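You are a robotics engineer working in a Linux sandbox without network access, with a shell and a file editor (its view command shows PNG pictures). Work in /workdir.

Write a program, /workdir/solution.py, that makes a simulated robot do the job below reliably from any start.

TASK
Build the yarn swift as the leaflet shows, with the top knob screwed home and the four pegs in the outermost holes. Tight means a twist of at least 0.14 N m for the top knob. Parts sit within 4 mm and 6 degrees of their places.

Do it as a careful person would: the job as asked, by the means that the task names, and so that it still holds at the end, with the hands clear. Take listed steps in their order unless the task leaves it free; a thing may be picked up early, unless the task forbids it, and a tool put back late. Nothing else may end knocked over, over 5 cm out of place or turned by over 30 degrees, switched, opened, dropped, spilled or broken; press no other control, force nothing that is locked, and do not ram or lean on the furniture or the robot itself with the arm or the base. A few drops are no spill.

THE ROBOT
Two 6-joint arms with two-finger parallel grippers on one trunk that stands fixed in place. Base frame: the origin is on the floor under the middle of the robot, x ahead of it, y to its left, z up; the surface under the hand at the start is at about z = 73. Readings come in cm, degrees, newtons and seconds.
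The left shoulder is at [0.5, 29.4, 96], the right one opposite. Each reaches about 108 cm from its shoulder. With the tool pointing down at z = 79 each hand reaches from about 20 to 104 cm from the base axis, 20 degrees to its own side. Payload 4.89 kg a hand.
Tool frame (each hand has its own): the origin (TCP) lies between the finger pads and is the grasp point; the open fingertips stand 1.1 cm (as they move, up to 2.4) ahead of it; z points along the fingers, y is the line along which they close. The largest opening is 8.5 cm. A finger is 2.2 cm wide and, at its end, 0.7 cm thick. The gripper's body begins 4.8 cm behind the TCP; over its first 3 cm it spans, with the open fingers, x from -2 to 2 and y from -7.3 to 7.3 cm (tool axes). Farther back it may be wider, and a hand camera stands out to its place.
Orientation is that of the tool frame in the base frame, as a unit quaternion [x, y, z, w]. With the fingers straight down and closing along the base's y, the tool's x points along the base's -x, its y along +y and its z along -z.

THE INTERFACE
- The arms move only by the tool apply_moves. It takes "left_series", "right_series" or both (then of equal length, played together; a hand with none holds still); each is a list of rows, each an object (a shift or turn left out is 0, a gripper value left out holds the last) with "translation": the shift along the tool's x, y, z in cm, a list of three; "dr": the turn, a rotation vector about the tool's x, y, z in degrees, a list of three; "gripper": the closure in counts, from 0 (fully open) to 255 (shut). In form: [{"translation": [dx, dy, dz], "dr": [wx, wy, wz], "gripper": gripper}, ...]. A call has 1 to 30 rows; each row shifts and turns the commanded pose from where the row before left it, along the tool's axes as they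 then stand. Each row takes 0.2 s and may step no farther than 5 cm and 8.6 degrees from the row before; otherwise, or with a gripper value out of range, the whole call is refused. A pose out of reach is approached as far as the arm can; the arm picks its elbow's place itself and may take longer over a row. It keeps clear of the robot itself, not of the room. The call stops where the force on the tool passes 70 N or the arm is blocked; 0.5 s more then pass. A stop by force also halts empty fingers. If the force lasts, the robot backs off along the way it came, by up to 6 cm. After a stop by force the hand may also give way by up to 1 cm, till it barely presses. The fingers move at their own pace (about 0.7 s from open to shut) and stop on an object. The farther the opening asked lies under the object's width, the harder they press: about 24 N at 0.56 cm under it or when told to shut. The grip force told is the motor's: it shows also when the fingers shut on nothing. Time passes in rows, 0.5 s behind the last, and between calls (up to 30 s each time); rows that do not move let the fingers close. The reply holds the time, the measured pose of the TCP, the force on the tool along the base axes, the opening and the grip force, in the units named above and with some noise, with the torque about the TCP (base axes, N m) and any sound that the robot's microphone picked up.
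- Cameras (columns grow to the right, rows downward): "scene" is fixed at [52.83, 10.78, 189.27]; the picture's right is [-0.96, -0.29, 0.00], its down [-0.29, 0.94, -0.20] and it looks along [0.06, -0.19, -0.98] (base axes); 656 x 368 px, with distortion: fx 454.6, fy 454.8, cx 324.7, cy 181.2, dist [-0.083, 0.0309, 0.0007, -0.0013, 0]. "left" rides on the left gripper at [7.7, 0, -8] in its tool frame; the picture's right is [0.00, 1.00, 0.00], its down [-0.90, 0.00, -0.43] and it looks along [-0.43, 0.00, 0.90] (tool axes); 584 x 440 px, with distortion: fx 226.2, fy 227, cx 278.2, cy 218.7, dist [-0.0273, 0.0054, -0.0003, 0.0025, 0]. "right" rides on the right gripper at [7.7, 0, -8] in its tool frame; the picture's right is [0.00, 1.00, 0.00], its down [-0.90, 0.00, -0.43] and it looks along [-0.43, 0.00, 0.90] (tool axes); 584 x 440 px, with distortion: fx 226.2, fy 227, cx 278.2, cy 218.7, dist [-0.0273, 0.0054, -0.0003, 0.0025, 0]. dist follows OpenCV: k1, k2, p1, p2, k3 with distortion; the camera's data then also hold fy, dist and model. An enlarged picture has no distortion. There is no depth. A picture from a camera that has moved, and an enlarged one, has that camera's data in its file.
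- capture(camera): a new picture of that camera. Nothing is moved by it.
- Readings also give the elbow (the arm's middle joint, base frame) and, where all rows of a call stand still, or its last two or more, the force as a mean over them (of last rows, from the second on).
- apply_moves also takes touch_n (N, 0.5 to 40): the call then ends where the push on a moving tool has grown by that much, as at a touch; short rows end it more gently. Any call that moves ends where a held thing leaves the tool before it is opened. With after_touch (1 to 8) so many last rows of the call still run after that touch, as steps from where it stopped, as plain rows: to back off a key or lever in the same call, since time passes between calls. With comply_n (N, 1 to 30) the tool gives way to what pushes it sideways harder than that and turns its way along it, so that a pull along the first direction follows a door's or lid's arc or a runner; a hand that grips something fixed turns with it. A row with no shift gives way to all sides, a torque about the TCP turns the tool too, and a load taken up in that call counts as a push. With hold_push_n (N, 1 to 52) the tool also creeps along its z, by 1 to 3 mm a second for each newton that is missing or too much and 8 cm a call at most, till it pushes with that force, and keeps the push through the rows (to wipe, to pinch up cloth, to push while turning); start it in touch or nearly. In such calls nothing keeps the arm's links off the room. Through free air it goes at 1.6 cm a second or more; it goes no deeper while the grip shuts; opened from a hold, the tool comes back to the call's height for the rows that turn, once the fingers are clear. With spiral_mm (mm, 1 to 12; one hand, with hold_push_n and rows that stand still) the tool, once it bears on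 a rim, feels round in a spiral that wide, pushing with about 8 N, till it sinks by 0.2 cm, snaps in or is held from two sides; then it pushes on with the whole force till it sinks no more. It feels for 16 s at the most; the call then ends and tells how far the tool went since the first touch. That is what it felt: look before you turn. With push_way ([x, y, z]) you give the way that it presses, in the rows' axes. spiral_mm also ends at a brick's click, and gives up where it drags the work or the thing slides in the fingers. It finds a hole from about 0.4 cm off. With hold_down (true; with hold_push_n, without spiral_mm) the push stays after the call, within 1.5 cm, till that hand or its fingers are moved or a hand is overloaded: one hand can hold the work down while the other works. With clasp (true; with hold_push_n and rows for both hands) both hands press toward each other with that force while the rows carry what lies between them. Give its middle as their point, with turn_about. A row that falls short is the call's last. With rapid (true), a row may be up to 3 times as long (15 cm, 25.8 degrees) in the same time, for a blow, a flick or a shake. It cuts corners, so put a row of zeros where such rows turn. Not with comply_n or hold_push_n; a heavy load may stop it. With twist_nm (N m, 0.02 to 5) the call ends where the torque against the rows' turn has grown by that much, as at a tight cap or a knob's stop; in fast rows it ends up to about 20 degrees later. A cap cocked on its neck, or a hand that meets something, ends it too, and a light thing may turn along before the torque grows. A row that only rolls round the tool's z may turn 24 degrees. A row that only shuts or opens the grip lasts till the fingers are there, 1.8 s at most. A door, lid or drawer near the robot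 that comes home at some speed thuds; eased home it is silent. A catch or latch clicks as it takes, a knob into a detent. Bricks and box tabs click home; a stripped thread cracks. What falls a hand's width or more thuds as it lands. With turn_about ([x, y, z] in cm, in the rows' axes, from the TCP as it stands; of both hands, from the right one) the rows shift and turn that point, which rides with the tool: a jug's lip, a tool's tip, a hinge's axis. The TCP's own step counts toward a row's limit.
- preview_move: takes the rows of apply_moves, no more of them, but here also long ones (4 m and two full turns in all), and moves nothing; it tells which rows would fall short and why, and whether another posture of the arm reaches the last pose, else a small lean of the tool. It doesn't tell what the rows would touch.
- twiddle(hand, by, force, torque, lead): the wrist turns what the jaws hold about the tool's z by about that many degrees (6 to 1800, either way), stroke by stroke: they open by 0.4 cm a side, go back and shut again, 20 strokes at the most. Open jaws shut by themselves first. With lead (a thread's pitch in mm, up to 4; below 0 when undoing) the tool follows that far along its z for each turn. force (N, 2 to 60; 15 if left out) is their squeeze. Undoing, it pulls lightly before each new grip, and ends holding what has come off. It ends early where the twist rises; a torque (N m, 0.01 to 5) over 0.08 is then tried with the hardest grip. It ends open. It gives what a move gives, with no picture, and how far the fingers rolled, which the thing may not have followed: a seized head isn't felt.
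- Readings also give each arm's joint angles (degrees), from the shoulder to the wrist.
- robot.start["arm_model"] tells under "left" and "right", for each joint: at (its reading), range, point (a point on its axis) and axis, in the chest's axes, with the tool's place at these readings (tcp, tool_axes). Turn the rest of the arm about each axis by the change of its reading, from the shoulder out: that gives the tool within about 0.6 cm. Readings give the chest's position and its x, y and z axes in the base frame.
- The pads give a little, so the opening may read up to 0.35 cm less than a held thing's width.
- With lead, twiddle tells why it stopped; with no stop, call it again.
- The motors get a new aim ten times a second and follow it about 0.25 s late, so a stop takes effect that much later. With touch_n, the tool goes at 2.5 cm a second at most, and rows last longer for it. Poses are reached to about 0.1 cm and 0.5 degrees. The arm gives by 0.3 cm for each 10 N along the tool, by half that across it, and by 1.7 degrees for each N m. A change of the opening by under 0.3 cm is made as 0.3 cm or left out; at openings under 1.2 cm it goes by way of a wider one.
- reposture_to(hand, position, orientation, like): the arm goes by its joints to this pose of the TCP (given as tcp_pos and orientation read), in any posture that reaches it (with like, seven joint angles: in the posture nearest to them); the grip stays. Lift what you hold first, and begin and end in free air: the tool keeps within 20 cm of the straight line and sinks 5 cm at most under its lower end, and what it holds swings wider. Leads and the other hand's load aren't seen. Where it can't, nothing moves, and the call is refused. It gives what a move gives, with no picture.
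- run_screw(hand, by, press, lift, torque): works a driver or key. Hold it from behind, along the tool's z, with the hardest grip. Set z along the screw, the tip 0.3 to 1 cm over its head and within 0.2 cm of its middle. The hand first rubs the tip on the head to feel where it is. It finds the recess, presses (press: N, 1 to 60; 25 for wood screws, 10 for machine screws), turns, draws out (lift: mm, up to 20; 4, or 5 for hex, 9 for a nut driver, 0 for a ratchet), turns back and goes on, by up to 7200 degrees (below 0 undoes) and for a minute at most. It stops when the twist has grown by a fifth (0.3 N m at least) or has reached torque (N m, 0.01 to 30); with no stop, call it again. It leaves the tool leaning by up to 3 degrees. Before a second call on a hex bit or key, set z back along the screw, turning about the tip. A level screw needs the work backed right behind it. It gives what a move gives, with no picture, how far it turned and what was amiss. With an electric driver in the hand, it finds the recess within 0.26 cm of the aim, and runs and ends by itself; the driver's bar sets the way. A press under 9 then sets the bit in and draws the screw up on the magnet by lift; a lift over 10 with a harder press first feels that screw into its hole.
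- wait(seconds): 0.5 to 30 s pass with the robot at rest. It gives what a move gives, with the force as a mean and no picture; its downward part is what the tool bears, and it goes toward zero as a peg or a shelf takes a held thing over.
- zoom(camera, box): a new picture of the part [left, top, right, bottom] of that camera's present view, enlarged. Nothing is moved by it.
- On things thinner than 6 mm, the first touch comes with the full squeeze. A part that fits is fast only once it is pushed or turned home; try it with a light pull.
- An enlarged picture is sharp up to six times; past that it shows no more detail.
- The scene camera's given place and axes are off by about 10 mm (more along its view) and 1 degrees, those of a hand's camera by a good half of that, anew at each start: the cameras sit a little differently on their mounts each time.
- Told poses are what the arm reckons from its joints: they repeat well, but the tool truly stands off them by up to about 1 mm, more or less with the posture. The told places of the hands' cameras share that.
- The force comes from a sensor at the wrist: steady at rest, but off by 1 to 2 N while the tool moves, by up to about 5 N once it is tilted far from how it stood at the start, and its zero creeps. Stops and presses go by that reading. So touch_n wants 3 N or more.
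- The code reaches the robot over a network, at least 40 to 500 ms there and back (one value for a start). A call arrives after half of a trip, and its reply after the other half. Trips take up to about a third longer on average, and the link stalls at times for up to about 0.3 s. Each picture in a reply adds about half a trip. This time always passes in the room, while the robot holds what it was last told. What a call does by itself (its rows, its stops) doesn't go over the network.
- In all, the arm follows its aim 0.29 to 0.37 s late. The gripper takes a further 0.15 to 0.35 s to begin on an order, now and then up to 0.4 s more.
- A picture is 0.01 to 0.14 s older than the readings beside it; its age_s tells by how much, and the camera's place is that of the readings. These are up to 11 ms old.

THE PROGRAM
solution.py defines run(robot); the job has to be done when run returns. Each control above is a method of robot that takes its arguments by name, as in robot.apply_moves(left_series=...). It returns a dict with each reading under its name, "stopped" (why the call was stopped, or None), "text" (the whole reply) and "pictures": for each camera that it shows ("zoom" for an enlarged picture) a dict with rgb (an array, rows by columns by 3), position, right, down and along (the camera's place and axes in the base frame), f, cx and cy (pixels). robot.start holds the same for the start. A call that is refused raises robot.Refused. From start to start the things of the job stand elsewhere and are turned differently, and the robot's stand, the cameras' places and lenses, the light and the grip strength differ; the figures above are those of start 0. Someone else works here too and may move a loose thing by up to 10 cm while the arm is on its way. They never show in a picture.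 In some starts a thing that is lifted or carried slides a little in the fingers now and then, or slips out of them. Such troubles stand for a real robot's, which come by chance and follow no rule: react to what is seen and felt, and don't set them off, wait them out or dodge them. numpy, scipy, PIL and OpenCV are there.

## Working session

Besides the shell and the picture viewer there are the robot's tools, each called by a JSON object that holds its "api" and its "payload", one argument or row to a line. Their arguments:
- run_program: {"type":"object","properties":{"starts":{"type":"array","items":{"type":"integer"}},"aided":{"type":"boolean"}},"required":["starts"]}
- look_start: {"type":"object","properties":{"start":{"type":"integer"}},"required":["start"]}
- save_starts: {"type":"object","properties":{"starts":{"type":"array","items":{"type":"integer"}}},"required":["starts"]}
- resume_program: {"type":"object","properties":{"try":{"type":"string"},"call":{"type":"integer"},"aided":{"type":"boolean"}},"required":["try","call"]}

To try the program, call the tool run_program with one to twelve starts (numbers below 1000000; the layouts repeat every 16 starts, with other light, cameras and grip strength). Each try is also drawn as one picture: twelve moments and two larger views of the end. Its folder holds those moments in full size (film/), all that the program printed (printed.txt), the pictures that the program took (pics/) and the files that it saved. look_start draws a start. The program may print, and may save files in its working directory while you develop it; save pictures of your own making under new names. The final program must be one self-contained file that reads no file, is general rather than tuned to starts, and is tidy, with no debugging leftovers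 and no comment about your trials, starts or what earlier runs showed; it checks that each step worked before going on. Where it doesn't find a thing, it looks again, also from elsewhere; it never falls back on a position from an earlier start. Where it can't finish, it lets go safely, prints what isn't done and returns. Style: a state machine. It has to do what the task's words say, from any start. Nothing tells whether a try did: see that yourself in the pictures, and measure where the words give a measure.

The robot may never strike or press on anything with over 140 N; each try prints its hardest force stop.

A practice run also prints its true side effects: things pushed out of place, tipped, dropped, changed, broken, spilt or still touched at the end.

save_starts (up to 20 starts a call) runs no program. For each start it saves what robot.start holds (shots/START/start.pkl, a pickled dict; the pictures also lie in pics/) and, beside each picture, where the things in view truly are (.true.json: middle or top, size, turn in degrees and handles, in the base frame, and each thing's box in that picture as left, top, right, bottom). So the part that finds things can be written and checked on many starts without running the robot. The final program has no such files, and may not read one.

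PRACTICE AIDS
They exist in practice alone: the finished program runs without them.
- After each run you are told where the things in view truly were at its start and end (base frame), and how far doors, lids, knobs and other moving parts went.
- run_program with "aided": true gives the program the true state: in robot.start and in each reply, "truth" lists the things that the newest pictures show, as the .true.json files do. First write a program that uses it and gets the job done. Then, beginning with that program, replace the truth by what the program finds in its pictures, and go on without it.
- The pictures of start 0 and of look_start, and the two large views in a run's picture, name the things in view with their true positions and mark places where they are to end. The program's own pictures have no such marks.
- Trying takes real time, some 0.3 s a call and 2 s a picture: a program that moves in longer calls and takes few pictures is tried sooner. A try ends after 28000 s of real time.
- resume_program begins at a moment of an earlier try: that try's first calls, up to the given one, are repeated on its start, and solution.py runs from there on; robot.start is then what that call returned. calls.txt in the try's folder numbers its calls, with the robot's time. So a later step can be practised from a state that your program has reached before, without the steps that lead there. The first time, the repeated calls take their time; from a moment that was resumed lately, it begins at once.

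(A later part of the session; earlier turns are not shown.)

```bash
cd /workdir && cat src/d_hand.py src/e_plan.py
```

```text
# ---------------------------------------------------------------- the robot

CAMERA = frame((7.7, 0, -8), np.array([[0, 1, 0], [-0.9022, 0, -0.4313], [-0.4313, 0, 0.9022]]).T)
UPPER_LINK, FORE_LINK, WRIST_OFFSET, WRIST_LINK, TOOL_LINK = 42.5, 39.2, 13.39, 10.0, 24.2
TOOL_BALLS = np.array([(0, 0, -1), (0, 0, -7), (0, 0, -15), (8, 0, -10)], float)
BALL_RADII = np.array([4.0, 7.0, 5.0, 3.0] + [6.0] * 14)


class Link:
    """The robot and its latest readings."""

    def __init__(self, robot):
        self.robot, self.readings = robot, robot.start

    def call(self, control, **arguments):
        try:
            reply = getattr(self.robot, control)(**arguments)
        except self.robot.Refused as refusal:
            raise Setback(f"{control} was refused: {refusal}") from refusal
        if "left_tcp_pos" in reply:
            self.readings = reply
        return reply

    def zoom(self, camera, box=None):
        height, width = self.robot.start["pictures"][camera]["rgb"].shape[:2]
        return self.call("zoom", camera=camera, box=box or [0, 0, width, height])["pictures"]["zoom"]


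@dataclass
class Posture:
    """An arm's swing about its base, elbow bend and tool roll, and the balls that cover it."""
    swing: np.ndarray
    bend: np.ndarray
    roll: np.ndarray
    balls: np.ndarray

    def possible(self, margin):
        return (self.bend > 10 + 2 * margin) & (self.bend < 160 - margin) & (np.abs(self.roll) < 175 - margin)


class Hand:
    """One arm with its gripper and camera; hold is the pose of its part in the tool's frame."""

    def __init__(self, link, side):
        self.link, self.side = link, side
        self.inward = 1 if side == "right" else -1
        self.base = np.array(link.readings["chest position"]) + (6, -42 * self.inward, 0)
        self.rest = tool_pose(self.base + (28, -16 * self.inward, 12), 180)
        self.mount, self.calibrated = frame(), False
        self.part = self.hold = None

    def reading(self, name):
        return np.array(self.link.readings[f"{self.side}_{name}"])

    @property
    def pose(self):
        return frame(self.reading("tcp_pos"), Rotation.from_quat(self.reading("orientation")).as_matrix())

    @property
    def opening(self):
        return round(float(self.reading("grip_width")), 1)

    def span(self, points):
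        return norm((points - self.base)[..., :2], axis=-1)

    def posture(self, poses):
        along, across = poses[:, :3, 2], poses[:, :3, 0]
        wrist = poses[:, :3, 3] - TOOL_LINK * along
        aside = np.arcsin(np.minimum(WRIST_OFFSET / self.span(wrist), 1))
        swing = np.radians(bearing(wrist - self.base)) - self.inward * aside
        out = np.column_stack([np.cos(swing), np.sin(swing), 0 * swing])
        offset = self.inward * WRIST_OFFSET * np.cross(UP, out)
        back = unit(np.cross(np.cross(UP, out), along))
        joint = wrist + WRIST_LINK * back
        reach = joint - offset - self.base
        cosine = ((reach ** 2).sum(1) - UPPER_LINK ** 2 - FORE_LINK ** 2) / (2 * UPPER_LINK * FORE_LINK)
        bend = np.arccos(np.clip(cosine, -1, 1))
        lift = (np.arctan2((reach * out).sum(1), reach[:, 2])
                - np.arctan2(FORE_LINK * np.sin(bend), UPPER_LINK + FORE_LINK * np.cos(bend)))
        elbow = self.base + UPPER_LINK * (np.sin(lift)[:, None] * out + np.cos(lift)[:, None] * UP)
        roll = np.arctan2((np.cross(back, across) * along).sum(1), (back * across).sum(1))
        balls = [apply(poses, TOOL_BALLS), np.stack([wrist, joint, joint - offset / 2], 1),
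                 np.linspace(joint - offset, elbow, 6, axis=1),
                 np.linspace(elbow + offset, self.base + offset, 5, axis=1)]
        return Posture(*np.degrees([swing, bend, roll]), np.concatenate(balls, 1))

    def path(self, start, end, step=4.0, detour=0.0):
        """Poses along a line, turning the way round that the last joint allows."""
        ends = self.posture(np.array([start, end]))
        angles = tool_angles(start)
        change = tool_angles(end) - angles
        allowed = np.diff(ends.swing - ends.roll)[0]
        change[0] = allowed + wrap(change[0] - allowed)
        length = gap(start, end) + np.pi * detour
        count = int(np.ceil(max(1, length / step, np.abs(change).sum() / 8)))
        share = np.arange(1, count + 1)[:, None] / count
        points = start[:3, 3] + share * (end - start)[:3, 3]
        points += detour * np.sin(np.pi * share) * unit(self.rest[:3, 3] - points) * [1, 1, 0]
        return tool_pose(points, *(angles + share * change).T)

    def rows(self, path):
        steps = inv(np.array([self.pose, *path[:-1]])) @ path
        return [{"translation": step[:3, 3].tolist(),
                 "dr": Rotation.from_matrix(step[:3, :3]).as_rotvec(degrees=True).tolist()}
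                for step in steps]

    def play(self, rows, **options):
        """Runs rows and tells whether a touch ended them; any other stop is a setback."""
        for first in range(0, len(rows), 30):
            series = {f"{self.side}_series": rows[first:first + 30]}
            stopped = self.link.call("apply_moves", **series, **options)["stopped"]
            self.track_part()
            if stopped and not options:
                raise Setback(f"the {self.side} hand was {stopped}")
            if stopped:
                return True
        return False

    def track_part(self):
        """Keeps the held part's pose up to date and notices when it has left the fingers."""
        part = self.part
        if part is None:
            return
        part.pose = self.pose @ self.hold
        if self.opening < part.shape.width - 0.7:
            self.part = None
            part.lose()
            raise Setback(f"the {part.name} slipped out of the fingers")

    def follow(self, path):
        self.play(self.rows(path) + [{}] * 2)

    def move(self, target, step=2.0):
        self.follow(self.path(self.pose, target, step))

    def settle(self, target):
        """Goes to a pose close by and takes up what is left of the error."""
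        self.move(target, 1.0)
        for _ in range(3):
            if gap(self.pose, target) > 0.035:
                self.move(target)

    def feel(self, target, step=0.5, force=5.0):
        """Goes slowly toward a pose and tells whether a touch came first."""
        return self.play(self.rows(self.path(self.pose, target, step)), touch_n=force)

    def rise(self, height, step=2.0):
        self.move(shift(z=height) @ self.pose, step)

    def grip(self, opening):
        self.play([{"gripper": int(np.clip((8.53 - opening) / 0.0335, 0, 255))}, {}, {}])

    def release(self, opening):
        self.part = None
        self.grip(opening)

    def solids(self):
        return [(shape, self.pose) for shape in gripper(self.opening)]

    def box_around(self, point, half):
        """The part of the camera's picture that reaches half cm above and below a point."""
        lens = self.link.robot.start["pictures"][self.side]
        size = np.array(lens["rgb"].shape[1::-1])
        local = apply(inv(self.pose @ CAMERA @ self.mount), point)
        scale = lens["f"] / max(local[2], 1.0)
        extent = size * np.clip(2 * half * scale / size[1], 1 / 6, 1)
        corner = np.clip((lens["cx"], lens["cy"]) + scale * local[:2] - extent / 2, 0, size - extent)
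        return [int(value) for value in (*corner, *(corner + extent))]


# ---------------------------------------------------------------- the parts and the room

AIR = TABLE + 14.5
CELLS = lattice(np.arange(0, 170), np.arange(-110, 160), [TABLE]).reshape(170, 270, 3)


@dataclass(eq=False)
class Part:
    """A part of the kit. It first meets its base entry cm above its seat there."""
    name: str
    shape: Shape
    base: "Part" = None
    seat: np.ndarray = None
    entry: float = 0.0
    pose: np.ndarray = None
    last_pose: np.ndarray = None
    placed: bool = False
    fast: bool = False

    @property
    def middle(self):
        return apply(self.pose, self.shape.height / 2 * UP)

    def lose(self):
        self.pose, self.last_pose, self.placed = None, self.pose, False

    def goal(self):
        """Its upright pose below the point where it enters the base as that stands now."""
        return levelled(self.base.pose @ self.seat @ shift(z=self.entry)) @ shift(z=-self.entry)

    def level_goal(self):
        """Its pose when the base, which may rock on the axle, lies level."""
        return levelled(self.base.pose) @ self.seat


def kit():
    """The parts in the order of the leaflet; the pegs of one arm follow each other."""
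    foot = Part("foot", FOOT)

    def on_axle(name, shape, height, yaw=0):
        return Part(name, shape, foot, level(height * UP, yaw), AXLE_TOP - height)

    lower = on_axle("lower arm", LOWER_ARM, 4.8, 45)
    upper = Part("upper arm", UPPER_ARM, lower, turn("z", 90), lower.entry)
    pegs = [Part(f"peg in the {arm.name}", PEG, arm, shift(x, 0, arm.shape.height - TENON), TENON)
            for arm in (lower, upper) for x in (PEG_CIRCLE, -PEG_CIRCLE)]
    return [foot, on_axle("cross foot", CROSS, 0, 90), on_axle("spacer", SPACER, 2.2),
            on_axle("washer", WASHER, 4.4), lower, upper, on_axle("knob", KNOB, 6.6), *pegs]


def spins(shape):
    """The turns about its axis that leave a shape as it was."""
    return turn("z", np.arange(0, 360, 180 if isinstance(shape, Bar) else 15))


def spun_like(shape, pose, other):
    """A pose, spun as far as its shape allows to match another."""
    angle = heading(inv(pose) @ other @ turn("z", 90)) - 90
    return pose @ turn("z", 180 * round(angle / 180) if isinstance(shape, Bar) else angle)


def squared(shape, hold):
    """A hold as the flat pads leave it: the part in their middle, with its y along theirs."""
    y = np.array([0.0, np.sign(hold[1, 1]) if isinstance(shape, Bar) else -1.0, 0.0])
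    z = unit(hold[:3, 2] * [1, 0, 1])
    waist = apply(hold, shape.waist * UP) * [1, 0, 1]
    return frame(waist, np.column_stack([np.cross(y, z), y, z])) @ shift(z=-shape.waist)


def slant(tools):
    return 180 - lean(tools)


def grasps(shape, pose, offsets):
    """Tool poses that take a part, each with its pitch to the part and a cost for a poor hold.

    A bar is taken at one of the offsets from its middle, best with that under the camera.
    """
    if isinstance(shape, Bar):
        x, yaw, pitch = lattice(np.outer(offsets, (-1, 1)).ravel(), (0, 180), np.arange(-40, 41, 10)).T
        costs = 0.5 * ((x < 0) != (yaw == 0)) + 0.5 * (np.abs(x) - min(offsets))
    else:
        pose = spun_like(shape, pose, level((0, 0, 0), bearing(pose[:3, 2]) if lean(pose) > 5 else 0))
        x, yaw, pitch = lattice([0], np.arange(0, 360, 15), np.arange(-140, 141, 10)).T
        costs = 3.0 * (shape is PEG) * (pitch > 10)
    tip = fingertip(shape.width)
    contacts = pose @ tool_pose(np.outer(x, (1, 0, 0)) + shape.waist * UP, yaw, pitch)
    tools = contacts @ shift(z=shape.depth - tip)
    floor = lowest(shape, pose) + 0.2
    if shape is WASHER:
        floor -= 0.75 if floor > TABLE + 1.5 else 0.3
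    tools[:, 2, 3] += np.maximum(floor - lowest(gripper(shape.width)[0], tools), 0)
    x, y, z = (inv(tools) @ contacts)[:, :3, 3].T
    fine = (np.abs(x) < 0.9) & (np.abs(y) < 0.3) & (z < tip - 0.25) & (slant(tools) < 56)
    return tools[fine], pitch[fine], (costs + (pitch / 50) ** 2)[fine]


def cheapest(bounds, cost):
    """The index and value of the least cost(index), which is never under bounds[index]."""
    best, least = None, np.inf
    for index in np.argsort(bounds):
        if bounds[index] >= least:
            break
        value = cost(index)
        if value < least:
            best, least = index, value
    return best, least


@dataclass
class Grasp:
    part: Part
    hand: Hand = None
    tool: np.ndarray = None
    opening: float = 0.0
    cost: float = np.inf


class Room:
    """What stands where, and the ways that the hands can take between it."""

    def __init__(self, robot):
        self.link = Link(robot)
        self.hands = [Hand(self.link, side) for side in ("left", "right")]
        self.parts = kit()
        self.foot = self.parts[0]
        self.fixtures = []
        self.table = self.bare = None

    def other(self, hand):
        return self.hands[hand is self.hands[0]]

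    def things(self, *without):
        return self.fixtures + [(part.shape, part.pose) for part in self.parts
                                if part.pose is not None and part not in without
                                and not (part.placed and self.foot.pose is None)]

    def missing(self, shape=None):
        return [part for part in self.parts if part.pose is None and shape in (None, part.shape)]

    def riders(self, part):
        """The placed parts that go along with the foot or, turning on the axle, with an arm."""
        if part is self.foot:
            return [each for each in self.parts[1:] if each.placed]
        if part.placed and part.shape in ARMS:
            return [each for each in self.parts
                    if each.placed and each is not part and each.shape in (*ARMS, PEG)]
        return []

    def put(self, part, pose):
        """Notes where a part is, and with it its riders."""
        before = part.last_pose if part.pose is None else part.pose
        if self.riders(part):
            pose = spun_like(part.shape, pose, before)
            change = levelled(pose) @ inv(levelled(before))
            change[2, 3] = 0
            for rider in self.riders(part):
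                rider.pose = change @ rider.pose
        part.pose = pose

    def slack(self, hand, tools, opening, things, other_tool):
        """For each pose, the room to spare around the gripper and the arm."""
        fingers, body = gripper(opening)
        balls = hand.posture(tools).balls
        others = self.other(hand).posture(other_tool[None]).balls[0]
        between = norm(balls[:, :, None] - others, axis=-1) - BALL_RADII[:, None] - BALL_RADII
        links = [(shape.distance(apply(inv(pose), balls[:, 4:])) - shape.berth).min(1) - 7
                 for shape, pose in things]
        return np.min([separation(fingers, tools, things) - 0.1, separation(body, tools, things) - 0.2,
                       lowest(body, tools) - TABLE - 1.7, between.min((1, 2)) - 1.5, *links], 0)

    def strain(self, hand, tools):
        """How awkward each pose is for the arm; endless where it can't be taken."""
        posture = hand.posture(tools)
        cost = ((slant(tools) / 30) ** 2 + (np.maximum(48 - posture.bend, 0) / 15) ** 2
                + (np.maximum(np.abs(posture.roll) - 130, 0) / 30) ** 2)
        return np.where(posture.possible(6), cost, np.inf)

    def crowding(self, hand, tool, opening, things, other_tool=None):
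        """A cost for too little room at a pose and on the way straight down to it."""
        tools = frame(np.outer((0, 1.5, 3.5, 6, 9), UP)) @ tool
        other_tool = self.other(hand).rest if other_tool is None else other_tool
        slack = self.slack(hand, tools, opening, things, other_tool).min()
        reached = hand.posture(tools).possible(3).all()
        return 2 * max(1.5 - slack, 0) ** 2 if slack > 0 and reached else np.inf

    def placing(self, hand, part, hold, goals, opening):
        """The best tool pose that sets a part so held at one of the goals, and its cost."""
        tools, things = goals @ inv(hold), self.things(part)
        strains = self.strain(hand, tools)
        if hand.part:
            strains += np.abs(wrap(heading(tools) - heading(hand.pose))) / 600
        index, cost = cheapest(strains, lambda k: strains[k] + self.crowding(
            hand, shift(z=0.7) @ tools[k], opening, things))
        return None if index is None else tools[index], cost

    def grasp(self, part, goals=None, hands=None, square=False, offsets=(4.4, 6.5, 9.0), other_tool=None, also=()):
        """The best way to take a part and, if there are goals, to bring it to one of them.

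        With square, the tool has to point along the part's axis.
        """
        shape, things, best = part.shape, self.things(part) + list(also), Grasp(part)
        tools, pitches, costs = grasps(shape, part.pose, offsets)
        if len(tools) == 0:
            return best
        holds = np.array([squared(shape, hold) for hold in inv(tools) @ part.pose])
        for hand, (play, surcharge) in product(hands or self.hands, ((1.6, 0.0), (0.9, 0.6))):
            opening = round(shape.width + play, 1)
            own = costs + surcharge + self.strain(hand, tools) + np.where(square & (pitches != 0), np.inf, 0)
            own += np.abs(hand.posture(tools).roll) / 600
            bounds = own.copy()
            if goals is not None:
                ends = (goals @ inv(holds)[:, None]).reshape(-1, 4, 4)
                bounds += self.strain(hand, ends).reshape(len(tools), -1).min(1)

            def cost(k):
                if separation(gripper(opening)[1], tools[k:k + 1], [(shape, part.pose)])[0] < 0.3:
                    return np.inf
                total = own[k] + self.crowding(hand, tools[k], opening, things, other_tool)
                if goals is not None and total < np.inf:
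                    total += self.placing(hand, part, holds[k], goals, opening)[1]
                return total

            index, total = cheapest(np.where(bounds < best.cost, bounds, np.inf), cost)
            if total < best.cost:
                best = Grasp(part, hand, tools[index], opening, total)
        return best

    def route(self, hand, target, detours=(0, 15, 30)):
        """The lowest clear way to a pose: up, across and down; None if there is none.

        Where the straight way across is barred, it is bent toward the arm's base by a detour.
        """
        start, part, things = hand.pose, hand.part, self.things(hand.part)
        step, other_tool = 2.5 if part else 4.0, self.other(hand).pose
        floor = TABLE + 4.5 if part and not self.missing(PEG) else AIR - 0.3
        best, most = None, -0.2
        if self.slack(hand, target[None], hand.opening, things, other_tool)[0] < most:
            return None
        for detour, height in product(detours, np.arange(min(start[2, 3], target[2, 3]), 122, 2.5)):
            up, over = (shift(z=max(height - pose[2, 3], 0)) @ pose for pose in (start, target))
            across = np.array([up, *hand.path(up, over, step, detour)])
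            path = np.vstack([hand.path(start, up, step), across[1:], hand.path(over, target, step)])
            solids = [(shape, across) for shape in gripper(hand.opening)]
            solids += [(part.shape, across @ hand.hold)] if part else []
            if (min(lowest(*solid).min() for solid in solids) > floor
                    and hand.posture(path).possible(0).all()
                    and (not part or separation(*solids[-1], things).min() > 2.0)):
                slack = self.slack(hand, across, hand.opening, things, other_tool).min()
                if slack > most:
                    best, most = path, slack
                if most > 1.5:
                    break
        return best

    def go(self, hand, target):
        path = self.route(hand, target)
        if path is None:
            raise Setback(f"the {hand.side} hand has no clear way")
        hand.follow(path)

    def park(self, hand):
        if gap(hand.pose, hand.rest) > 3:
            self.go(hand, hand.rest)

    def make_way(self, hand):
        """Parks the other hand unless it is holding something."""
        if not self.other(hand).part:
            self.park(self.other(hand))

    def inside(self, area, points):
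        """How far points lie inside an area of the table, which is given as a mask over CELLS."""
        depth = cv2.distanceTransform(area.astype(np.uint8), cv2.DIST_L2, 5)
        depth -= cv2.distanceTransform((~area).astype(np.uint8), cv2.DIST_L2, 5)
        index = np.clip(np.rint(points - CELLS[0, 0])[..., :2], 0, np.array(area.shape) - 1).astype(int)
        return depth[index[..., 0], index[..., 1]]

    def site_faults(self, feet):
        """For each pose of the foot, by how many cm in all the finished swift would lack room or reach."""
        def lacking(needed, values):
            return np.maximum(needed - values.reshape(len(feet), -1).min(1), 0)

        def spokes(radii, yaw):
            return apply(feet, np.vstack([apply(turn("z", yaw + quarter), np.outer(radii, (1, 0, 0)))
                                          for quarter in (0, 90, 180, 270)]))

        rotor, holes = spokes(np.arange(8, 22, 3.0), 45), spokes([PEG_CIRCLE], 45)
        faults = 2 * lacking(3.5, self.inside(self.bare, spokes(np.arange(2, 12, 3.0), 0)))
        faults += 0.3 * lacking(1.5, self.inside(self.table, holes))
        later = [(part.shape, part.pose) for part in self.parts[5:] if part.pose is not None and not part.placed]
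        for shape, pose in later + [thing for thing in self.fixtures if thing[0] is LEAFLET]:
            outline = apply(pose, shape.hull)[:, :2]
            faults += lacking(5 if shape is UPPER_ARM else 8, KDTree(outline).query(rotor[..., :2])[0])
        spans = np.array([hand.span(holes) for hand in self.hands])
        for part in self.parts[1:]:
            if part.pose is not None and not part.placed:
                limit = 96 if isinstance(part.shape, Bar) or part.shape is PEG else 85
                goal = spans.max(2) if part.shape is PEG else [hand.span(feet[:, :3, 3]) for hand in self.hands]
                faults += 0.5 * np.min([np.maximum(goal[k] - limit, 0) + 2 * max(hand.span(part.middle) - limit - 5, 0)
                                        for k, hand in enumerate(self.hands)], 0)
        for a, b in ((0, 2), (1, 3)):
            pair = np.minimum(np.maximum(spans[0, :, a], spans[1, :, b]), np.maximum(spans[0, :, b], spans[1, :, a]))
            faults += np.maximum(pair - 94, 0)
        return faults

    def best_site(self):
        """The foot's pose if the swift can be built there, else a better one close by."""
        now = levelled(self.foot.pose)
        moves = lattice(*[np.arange(-22, 23, 2)] * 2, np.arange(-25, 26, 5))
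        feet = level(now[:3, 3] + moves * [1, 1, 0], heading(now) + moves[:, 2])
        effort = norm(moves * [1, 1, 0.3], axis=1)
        return feet[np.argmin(self.site_faults(feet) + 1.0 * (effort > 0) + 0.1 * effort)]

    def resting_places(self, part):
        """Poses on the bare table, handy for both hands, in which a part can be put down."""
        shape = part.shape
        spots = CELLS[::3, ::3][self.bare[::3, ::3]]
        spots = spots[self.inside(self.bare, spots) > 5]
        spans = np.max([hand.span(spots) for hand in self.hands], 0)
        spots = spots[np.argsort(spans + 0.3 * norm(spots - part.middle, axis=1))]
        ways = turn("z", np.arange(0, 360, 30))
        if shape is PEG or (shape is KNOB and lean(part.pose) > 120):
            ways = np.vstack(ways[:, None] @ lying(shape) @ turn("z", (0, 180)))
        places = []
        for spot in spots:
            poses = frame(spot) @ ways
            poses = poses[self.inside(self.bare, apply(poses, shape.hull)).min(1) > 3]
            places += list(poses[separation(shape, poses, self.things(part)) > 4.9])
            if len(places) > 60:
                break
        if not places:
            raise Setback(f"there is no room to put down the {part.name}")
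        return np.array(places)
```

```bash
cd /workdir && cat src/f_look.py; cat dev/mk.sh dev/tr.sh dev/hook.py dev/mkres.py
```

```text
# ---------------------------------------------------------------- looking and handling

SIGHT = unit(np.array([-0.3, 0.0, 0.95]))
KIN = ((FOOT, CROSS), ARMS, (SPACER, KNOB), (WASHER,), (PEG,))


def frame_size(shape):
    """The cm that a picture of a shape has to take in to each side of its middle."""
    return max(shape.radius, shape.height / 2) * 0.9 + 3


class Bench(Room):
    """Finds and measures the parts with the cameras, and takes hold of them."""

    def __init__(self, robot):
        super().__init__(robot)
        self.overview = []
        self.random = np.random.default_rng(0)

    def view(self, hand, point, half):
        picture = self.link.zoom(hand.side, hand.box_around(point, half))
        return View(picture, hand.mount, [solid for each in self.hands for solid in each.solids()])

    def tour(self, hand, point, distance, slants):
        """Brings the camera to look at a point from each slant in turn, from different sides."""
        self.make_way(hand)
        yaws, pitches = lattice(np.arange(0, 360, 15), np.arange(-40, 61, 10)).T
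        tools = tool_pose(np.zeros((len(yaws), 3)), yaws, pitches)
        rays = tools[:, :3, :3] @ SIGHT
        tools[:, :3, 3] = point - distance * rays - tools[:, :3, :3] @ CAMERA[:3, 3]
        solids = gripper(hand.opening)
        tools[:, :3, 3] -= rays * (np.maximum(AIR - np.minimum(*[lowest(solid, tools) for solid in solids]), 0)
                                   / -rays[:, 2])[:, None]
        slack = self.slack(hand, tools, hand.opening, self.things(hand.part), self.other(hand).pose)
        costs = self.strain(hand, tools) / 2 + self.random.uniform(0, 0.3, len(tools))
        costs[slack < 2] = np.inf
        rolls = hand.posture(tools).roll
        for wanted in slants:
            turning = np.abs(rolls - hand.posture(hand.pose[None]).roll) / 150
            total = costs + turning + ((np.degrees(np.arccos(-rays[:, 2])) - wanted) / 10) ** 2
            order = [index for index in np.argsort(total)[:60] if total[index] < np.inf]
            for detours, index in [*product([(0,)], order[:20]), *product([(15, 30)], order)]:
                path = self.route(hand, tools[index], detours)
                if path is not None:
                    break
            else:
                raise Setback(f"the {hand.side} camera can't get a view")
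            hand.follow(path)
            apart = np.degrees(np.arccos(np.clip(rays @ rays[index], -1, 1)))
            costs += (np.maximum(36 - apart, 0) / 8) ** 2
            yield

    def look(self, hand, point, halves, distance=26, slants=(32, 32)):
        return [self.view(hand, point, half) for _ in self.tour(hand, point, distance, slants) for half in halves]

    def look_at(self, hand, shape, pose):
        half = frame_size(shape)
        return self.look(hand, apply(pose, shape.height / 2 * UP), [half], max(26, 1.4 * half))

    def take_overview(self):
        self.overview += [View(self.link.zoom("scene"))]
        self.overview += [View(self.link.zoom(hand.side), hand.mount) for hand in self.hands]

    def map_room(self):
        """Finds the table, the leaflet on it and the wall behind it in the overview."""
        green = np.any([view.has("green", CELLS) for view in self.overview], 0).astype(np.uint8)
        green = cv2.morphologyEx(green, cv2.MORPH_OPEN, np.ones((5, 5), np.uint8))
        count, labels, stats, _ = cv2.connectedComponentsWithStats(cv2.dilate(green, np.ones((15, 15), np.uint8)))
        if count < 2:
            raise Setback("the table is not to be seen")
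        cells = cv2.findNonZero(green * (labels == 1 + np.argmax(stats[1:, cv2.CC_STAT_AREA])))
        self.table = cv2.fillConvexPoly(0 * green, cv2.convexHull(cells), 1) > 0
        leaflet = find_leaflet(self.overview, CELLS[::2, ::2][self.table[::2, ::2]])
        back = heading(leaflet) + 90
        back += wrap(-cv2.minAreaRect(cells)[2] - back, 90)
        wall = turn("z", back) @ shift(x=apply(turn("z", -back), CELLS[self.table])[:, 0].max())
        self.fixtures = [(LEAFLET, leaflet), (WALL, wall)]

    def map_bare_table(self, hand):
        """Notes where the table is free of everything but the foot."""
        views = self.look(hand, self.foot.middle, [60], 40, (18, 18))
        covered = np.all([view.has("red", CELLS, True) | view.has("pale", CELLS, True) for view in views], 0)
        own = FOOT.distance(apply(inv(self.foot.pose), CELLS + UP)) < 1.5
        self.bare = (self.inside(self.table, CELLS) > 2) & (own | ~covered)
        self.bare &= LEAFLET.distance(apply(inv(self.fixtures[0][1]), CELLS + UP)) > 2

    def patches(self, colour):
        """The middles of patches of a colour in the overview that no known part accounts for."""
        cells = CELLS[self.table] + 1.5 * UP
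        shown = [cells[view.has(colour, cells)] for view in self.overview]
        cells = np.unique(np.vstack([points[~view.hides(points, self.fixtures[:1])]
                                     for view, points in zip(self.overview, shown)]), axis=0)
        while True:
            for shape, pose in self.things():
                cells = cells[shape.distance(apply(inv(pose), cells)) > 3.5]
            if len(cells) < 3:
                return
            groups = KDTree(cells).query_ball_point(cells, 14)
            middle = cells[max(groups, key=len)].mean(0)
            cells = cells[norm(cells - middle, axis=1) > 16]
            yield middle

    def calibrate(self, hand):
        """Learns how the hand's camera truly sits from views of one of the two feet."""
        for spot in sorted(list(self.patches("red"))[:5], key=hand.span):
            views = self.look(hand, spot, [24], 38, [18])
            spots = spots_around(spot, 16, 0.8)
            result = best_fit(home_in(shape, guess, views) for shape in (FOOT, CROSS)
                              for guess in likely_poses(shape, views, spots, 3))
            if result.likeness < 0.45:
                continue
            middle, mount = apply(result.pose, UP), hand.mount
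            for _ in self.tour(hand, middle, 27, (25, 30, 30, 5, 40)):
                views.append(self.view(hand, apply(result.pose, UP), 14))
                for reach in (1.2, 0.4):
                    result = best_fit(fit(shape, result.pose, views, reach=reach, calibrate=True)
                                      for shape in (FOOT, CROSS))
                    hand.mount = hand.mount @ result.mount
                    views = [view.remounted(result.mount) for view in views]
            if result.quality > 0.55:
                hand.calibrated = True
                return
            hand.mount = mount
        raise Setback(f"the {hand.side} camera could not be calibrated")

    def places_to_look(self):
        """Where the missing parts were last, where their colours show, and then the whole table."""
        for part in self.missing():
            if part.pose is None and part.last_pose is not None:
                yield part.last_pose[:3, 3] * [1, 1, 0] + (TABLE + 1.5) * UP
        if any(part.last_pose is not None for part in self.missing()):
            for hand in self.hands:
                self.park(hand)
            self.overview = []
            self.take_overview()
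        for colour in ("brass", "red", "pale"):
            for spot in self.patches(colour):
                if not any(part.shape.colour == colour for part in self.missing()):
                    break
                yield spot
        sweep = CELLS[::28, ::28][self.table[::28, ::28]] + 1.5 * UP
        yield from (spot for spot in sweep if min(hand.span(spot) for hand in self.hands) < 100)

    def search(self):
        """Looks for the missing parts until all are found or no place is left."""
        if self.foot.pose is None and self.riders(self.foot):
            self.find_swift()
        for spot in self.places_to_look() if self.missing() else ():
            hand = min(self.hands, key=lambda each: each.span(spot) - 40 * bool(each.part))
            try:
                views = self.look(hand, spot, [25], 38, (26, 26))
                for upset, shape in product((False, True), (FOOT, CROSS, LOWER_ARM, UPPER_ARM, WASHER, PEG, SPACER, KNOB)):
                    if self.missing(shape) and not (upset and isinstance(shape, Bar)):
                        self.find(hand, shape, spot, views, upset)
            except Setback as setback:
                print(f"While searching: {setback}.")
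            if not self.missing():
                return

    def vacant(self, points):
        return np.all([shape.distance(apply(inv(pose), points)) > 0.4 for shape, pose in self.things()], 0)

    def find(self, hand, shape, spot, views, upset):
        """Takes a close look at whatever resembles a shape in views of the table around a spot."""
        spots = spots_around(spot, 24, 1.6 * shape.blur)
        spots = spots[(self.inside(self.table, spots) > -3) & self.vacant(spots + shape.height / 2 * UP)]
        for guess in likely_poses(shape, views, spots, len(self.missing(shape)) + 3, upset):
            if self.missing(shape) and self.vacant(apply(guess, shape.height / 2 * UP)):
                rough = home_in(shape, guess, views, self.things())
                if rough.quality > 0.42 and self.vacant(apply(rough.pose, shape.height / 2 * UP)):
                    self.identify(hand, rough)

    def identify(self, hand, rough):
        """Tells from close by which part a find is, and how it lies."""
        views, things = self.look_at(hand, rough.shape, rough.pose), self.things()
        kin = next(kin for kin in KIN if rough.shape in kin)
        fits = [home_in(shape, rough.pose, views, things) for shape in kin]
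        if best_fit(fits).quality < 0.68 and rough.shape.extent < 5:
            middle = apply(rough.pose, rough.shape.height / 2 * UP)
            fits += [home_in(shape, guess, views, things) for shape in kin for guess in
                     likely_poses(shape, views, spots_around(middle, 1.6, 0.4), 6, upset=True, apart=False)]
        best = best_fit(fits)
        if best.quality > GOOD and self.missing(best.shape) and self.vacant(apply(best.pose, best.shape.height / 2 * UP)):
            self.put(self.missing(best.shape)[0], best.pose)

    def refit(self, part, views, reach=0.5):
        """Measures a part again near where it was; it is lost if the last view doesn't bear that out."""
        shape, things = part.shape, self.things(part)
        guesses, spread = [part.pose], FREE
        if part is self.foot:
            guesses, spread = [levelled(part.pose)], FLAT
        elif part.placed and shape in ARMS:
            seated = frame((*part.pose[:2, 3], part.level_goal()[2, 3]), part.pose[:3, :3])
            guesses, spread = [seated, levelled(seated)], ROCKING
        result = best_fit(fit(shape, guess, views, things, spread, reach) for guess in guesses)
        if result.quality < 0.6:
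            nearer = fit(shape, guesses[-1], views, things, spread, 1.5).pose
            result = best_fit([result, fit(shape, nearer, views, things, spread)])
        if min(result.quality, Fit(None, None, marks=result.marks[-1:]).quality + 0.1) < GOOD - 0.05:
            (self.foot if part.placed and shape is not PEG else part).lose()
            raise Setback(f"the {part.name} is not where it was")
        self.put(part, result.pose)
        return result

    def find_swift(self):
        """Finds the begun swift again after it has been shifted or its arms have turned."""
        foot, last = self.foot, self.foot.last_pose
        hand = min(self.hands, key=lambda each: each.span(last[:3, 3]) + 30 * bool(each.part))
        self.put(foot, last)
        views = self.look(hand, last[:3, 3] + 4 * UP, [24], 40, (20, 20))
        feet, arms = ([part for part in self.parts if part.shape in kin and (part.placed or part is foot)]
                      for kin in KIN[:2])
        shifts = spots_around((0, 0), 15, 0.6, [0])
        for bars in (arms, feet):
            if not bars:
                continue
            centre = frame(bars[0].pose[:3, 3])
            moves = np.vstack([frame(shifts) @ centre @ spin @ inv(centre)
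                               for spin in turn("z", np.arange(-46, 47, 2))])
            for bar in bars:
                probes = apply(moves, apply(bar.pose, bar.shape.probes))
                moves = moves[np.mean([view.has("red", probes).mean(1) for view in views], 0) > 0.4]
            if len(moves) == 0:
                foot.lose()
                raise Setback("the swift is not to be seen")
            scores = sum(edge_scores(bar.shape, moves @ bar.pose, view, 0.4) for bar in bars for view in views)
            move = moves[np.argmax(scores)]
            if bars is arms:
                self.put(foot, move @ foot.pose)
            else:
                turned = {rider: rider.pose for rider in self.riders(foot)} if arms else {}
                self.put(foot, move @ foot.pose)
                for rider, pose in turned.items():
                    rider.pose = rider.pose if rider.shape is CROSS else pose
            self.refit(bars[0], views)
            shifts = spots_around((0, 0), 0.6, 0.6, [0])

    def refit_hold(self, hand, views):
        """Measures how the held part sits in the fingers, where it may have slid or swung."""
        part, tool = hand.part, hand.pose
        shape, things = part.shape, self.things(part)
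        guess = tool @ squared(shape, hand.hold)
        result = fit(shape, guess, views, things, PINCHED, 0.5)
        if result.quality < 0.6:
            x, z, swing = lattice(*[np.arange(-2, 2.1, 0.2)] * 2, np.arange(-30, 31, 2)).T
            pivot = shift(z=fingertip(shape.width) - shape.depth)
            poses = tool @ frame(np.column_stack([x, 0 * x, z])) @ pivot @ turn("y", swing) @ inv(tool @ pivot) @ guess
            scores = sum(edge_scores(shape, poses, view, 0.15) for view in views)
            result = best_fit([result] + [fit(shape, poses[index], views, things, PINCHED, 0.4)
                                          for index in np.argsort(-scores)[:40:8]])
        if result.quality < GOOD - 0.1:
            raise Setback(f"the {part.name} can't be made out in the fingers")
        hand.hold, part.pose = inv(tool) @ result.pose, result.pose
        return result

    def views_of_work(self, hand):
        """A wide and a close picture of the held part where it will meet its base."""
        part = hand.part
        point = part.pose[:3, 3] - 0.8 * UP
        return [self.view(hand, point, 17), self.view(hand, point, 6 if isinstance(part.shape, Bar) else 4.5)]

    def take(self, grasp, views):
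        """Closes the hand on a part, with a last look just before; the views show where it lay."""
        hand, part, shape = grasp.hand, grasp.part, grasp.part.shape
        self.make_way(hand)
        hand.grip(grasp.opening)
        hover = shift(z=3.5) @ grasp.tool
        low = min(lowest(solid, hover) for solid in gripper(grasp.opening))
        self.go(hand, shift(z=max(AIR - low, 0)) @ hover)
        if low < AIR and hand.feel(hover, 0.8):
            part.lose()
            raise Setback(f"something is in the way above the {part.name}")
        hand.settle(hover)
        before = part.pose
        self.refit(part, [*views, self.view(hand, part.middle, frame_size(shape))])
        tool = spun_like(shape, part.pose, before) @ inv(before) @ grasp.tool
        if not isinstance(shape, Bar):
            tool = frame(tool[:3, 3], grasp.tool[:3, :3])
        hand.settle(shift(z=3.5) @ tool)
        if hand.feel(tool):
            if gap(hand.pose, tool) > 0.7:
                raise Setback(f"the fingers met something at the {part.name}")
            hand.rise(0.2)
        else:
            hand.settle(tool)
        hand.grip(0)
        if not -0.55 < hand.opening - shape.width < 0.3:
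            hand.grip(grasp.opening)
            raise Setback(f"the fingers missed the {part.name}")
        hand.part, hand.hold = part, squared(shape, inv(hand.pose) @ part.pose)
        hand.track_part()


#!/bin/bash
cd /workdir; cat src/[a-g]_*.py > dev/final.py
if [ "$1" = final ]; then cp dev/final.py solution.py; else cat dev/final.py dev/hook.py > solution.py; fi
python -c "import solution" && rm -rf __pycache__
#!/bin/bash
# tr.sh run from to [grep]
awk -v a=$2 -v b=$3 '$1>=a && $1<=b' /workdir/runs/$1/trace.txt | grep -E "${4:-.}" | sed -E 's/  */ /g; s/-?0\.00/0/g; s/ at \[[^]]*\]//; s/stopped in row ([0-9]+).*/STOP\1/; s/^ ?([0-9]+) [0-9]+ /\1 /; s/([ [-])0\./\1./g' | cut -c1-130


# ---- DEV HOOK
import pickle, time, traceback
TRACE=[]; TAP=[None]
def _pack(r):
    r=dict(r)
    if r.get('pictures'): r['pictures']={k:dict(p,rgb=cv2.imencode('.png',np.ascontiguousarray(p['rgb']))[1]) for k,p in r['pictures'].items()}
    return r
class Tap:
    def __init__(s,robot):
        s.robot=robot; s.start=robot.start; s.Refused=robot.Refused; s.log=[('start',{},_pack(robot.start))]; s.truth=robot.start.get('truth'); s.t=0
    def __getattr__(s,name):
        def call(**k):
            try: r=getattr(s.robot,name)(**k)
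            except s.robot.Refused as e: s.log.append((name,k,{'refused':str(e)})); raise
            s.log.append((name,k,_pack(r))); s.t=r.get('t',s.t)
            if r.get('pictures'): s.truth=r.get('truth')
            if r.get('stopped') or 'touch_n' in k or name=='twiddle':
                h=k.get('hand') or ('left' if 'left_series' in k else 'right')
                T('   %s %s z%.2f F%s w%.2f %s'%(name[:5],h[0],r[h+'_tcp_pos'][2],r[h+'_contact_force'],r[h+'_grip_width'],(r['stopped'] or '')[:40]))
            return r
        return call
def T(x): TRACE.append('%4d %5.0f %s'%(len(TAP[0].log)-1,TAP[0].t,x))
NAMES={FOOT:'swift foot',CROSS:'cross foot',SPACER:'spacer',WASHER:'brass washer',KNOB:'top knob',PEG:'yarn peg',LOWER_ARM:'swift arm',UPPER_ARM:'swift arm'}
def _v(a): return '['+' '.join('%.2f'%x for x in a)+']'
def _err(shape,pose):
    if pose is None: return 'None'
    c=apply(pose,UP*(3.8 if shape is FOOT else shape.height/2)); out='at %s y%.0f l%.1f'%(_v(c),heading(pose),lean(pose))
    ts=[t for t in TAP[0].truth or [] if t['name']==NAMES[shape]]
    if ts:
        t=min(ts,key=lambda t:norm(c-t['centre'])); out+=' E%s tl%d'%(_v(c-t['centre']),t['tilt'])
        if isinstance(shape,Bar): out+=' dy%.1f'%wrap(heading(pose)-t['yaw'],180)
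    return out
def _wrap(cls,name,after):
    f=getattr(cls,name)
    def g(s,*a,**k):
        try: r=f(s,*a,**k)
        except Setback as e: T(' ! %s: %s'%(name,e)); raise
        x=after(s,r,*a,**k)
        if x: T(x)
        return r
    setattr(cls,name,g)
for _s in State:
    if _s is not State.DONE: _wrap(Builder,_s.value,lambda s,r,_s=_s:None if _s is State.CHOOSE else '%s %s -> %s'%(_s.name,s.part.name,r.name))
_wrap(Bench,'refit',lambda s,r,part,*a,**k:'  refit %s q%.2f %s'%(part.name[:6],r.quality,_err(part.shape,part.pose)))
_wrap(Bench,'refit_hold',lambda s,r,hand,*a,**k:'  hold %s q%.2f %s in %s'%(hand.part.name[:6],r.quality,_err(hand.part.shape,hand.part.pose),_v(hand.hold[:3,3])))
_wrap(Bench,'identify',lambda s,r,hand,rough,*a:'  ident rough %s q%.2f %s; left %d'%(NAMES[rough.shape],rough.quality,_err(rough.shape,rough.pose),len(s.missing())))
_wrap(Bench,'calibrate',lambda s,r,hand:'  calib %s %s %s'%(hand.side,_v(hand.mount[:3,3]),_v(Rotation.from_matrix(hand.mount[:3,:3]).as_rotvec(degrees=True))))
_wrap(Bench,'take',lambda s,r,g,*a:'  took %s %s ang %s w%.2f'%(g.part.name[:6],g.hand.side,_v(tool_angles(g.hand.pose)),g.hand.reading('grip_width')))
_wrap(Builder,'offset',lambda s,r,hand,part:'  offset %s %s l%.1f y%.1f %s'%(part.name[:6],_v(r[:3,3]),lean(r),heading(r),_err(part.shape,part.pose)))
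_wrap(Builder,'stick',lambda s,r:'  stick %s tip %s'%(r,_v(apply(inv(s.part.base.pose@s.part.seat),s.part.pose[:3,3]))))
_wrap(Builder,'shift_both',lambda s,r,*a:'   both F %s z %s'%(_v([h.reading('contact_force')[2] for h in s.bench.hands]),_v([h.pose[2,3] for h in s.bench.hands])))
SNAPS={}; RESUME=None
SHAPES=dict(LEAFLET=LEAFLET,WALL=WALL,COLLAR=COLLAR)
def snap(B):
    b=B.bench; ix=lambda p:None if p is None else b.parts.index(p)
    return dict(parts=[{k:v for k,v in vars(p).items() if k not in('shape','base','seat','entry','name')} for p in b.parts],
      hands=[(h.mount,h.calibrated,ix(h.part),h.hold) for h in b.hands],fixtures=[([k for k,v in SHAPES.items() if v is sh][0],P) for sh,P in b.fixtures],
      table=b.table,bare=b.bare,hand=B.hand and b.hands.index(B.hand),readings={k:v for k,v in b.link.readings.items() if k not in('pictures','text','truth','arm_model')},
      lens={k:(dict(p,rgb=None),p['rgb'].shape) for k,p in b.link.robot.start['pictures'].items()})
def restore(B,S):
    b=B.bench
    for p,d in zip(b.parts,S['parts']): vars(p).update(d)
    for h,(m,c,i,hold) in zip(b.hands,S['hands']): h.mount,h.calibrated,h.part,h.hold=m,c,None if i is None else b.parts[i],hold
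    b.fixtures=[(SHAPES[k],P) for k,P in S['fixtures']]; b.table,b.bare=S['table'],S['bare']; B.hand=None if S['hand'] is None else b.hands[S['hand']]
    B.survey=lambda: State.CHOOSE
_choose=Builder.choose
def _snapping(s):
    SNAPS[len(TAP[0].log)-1]=pickle.dumps(snap(s)); return _choose(s)
Builder.choose=_snapping
def run(robot):
    tap=TAP[0]=Tap(robot); t0=time.process_time(); S=RESUME and pickle.loads(RESUME)
    if S: tap.start=dict(S['readings'],pictures={k:dict(p,rgb=np.zeros(sh,np.uint8)) for k,(p,sh) in S['lens'].items()}); tap.log[0]=('resume',S,_pack(tap.start))
    B=TAP[1:]=[Builder(tap)]; B[0].PATIENCE=globals().get('PAT',B[0].PATIENCE)
    if S: restore(B[0],S)
    try: B[0].run()
    except Exception as e:
        if type(e).__name__!='EndOfLog': print(traceback.format_exc()[-700:]); T(traceback.format_exc())
    finally:
        print('t %.0f calls %d cpu %.0f'%(tap.t,len(tap.log),time.process_time()-t0))
        if type(robot).__name__!='Replay':
            open('trace.txt','w').write('\n'.join(TRACE)+'\n'); pickle.dump(SNAPS,open('snaps.pkl','wb'))
            for i in range(0,len(tap.log),250): pickle.dump(tap.log[i:i+250],open('log%02d.pkl'%(i//250),'wb'))
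_say=print
def print(*a):
    T('> '+str(a[0]))
    if not str(a[0]).startswith(('The ','Both')) or 'built' in a[0]: _say(*a)
import sys,pickle,zlib,base64,subprocess
run=sys.argv[1]; S=pickle.load(open(f'/workdir/runs/{run}/snaps.pkl','rb')); call=max(k for k in S if k<=int(sys.argv[2])); print('call',call)
subprocess.run('/workdir/dev/mk.sh')
open('/workdir/solution.py','a').write('\nimport zlib,base64\nRESUME=zlib.decompress(base64.b64decode(%r))\n'%base64.b64encode(zlib.compress(S[call]))+'\n'.join(sys.argv[3:])+'\n')
```

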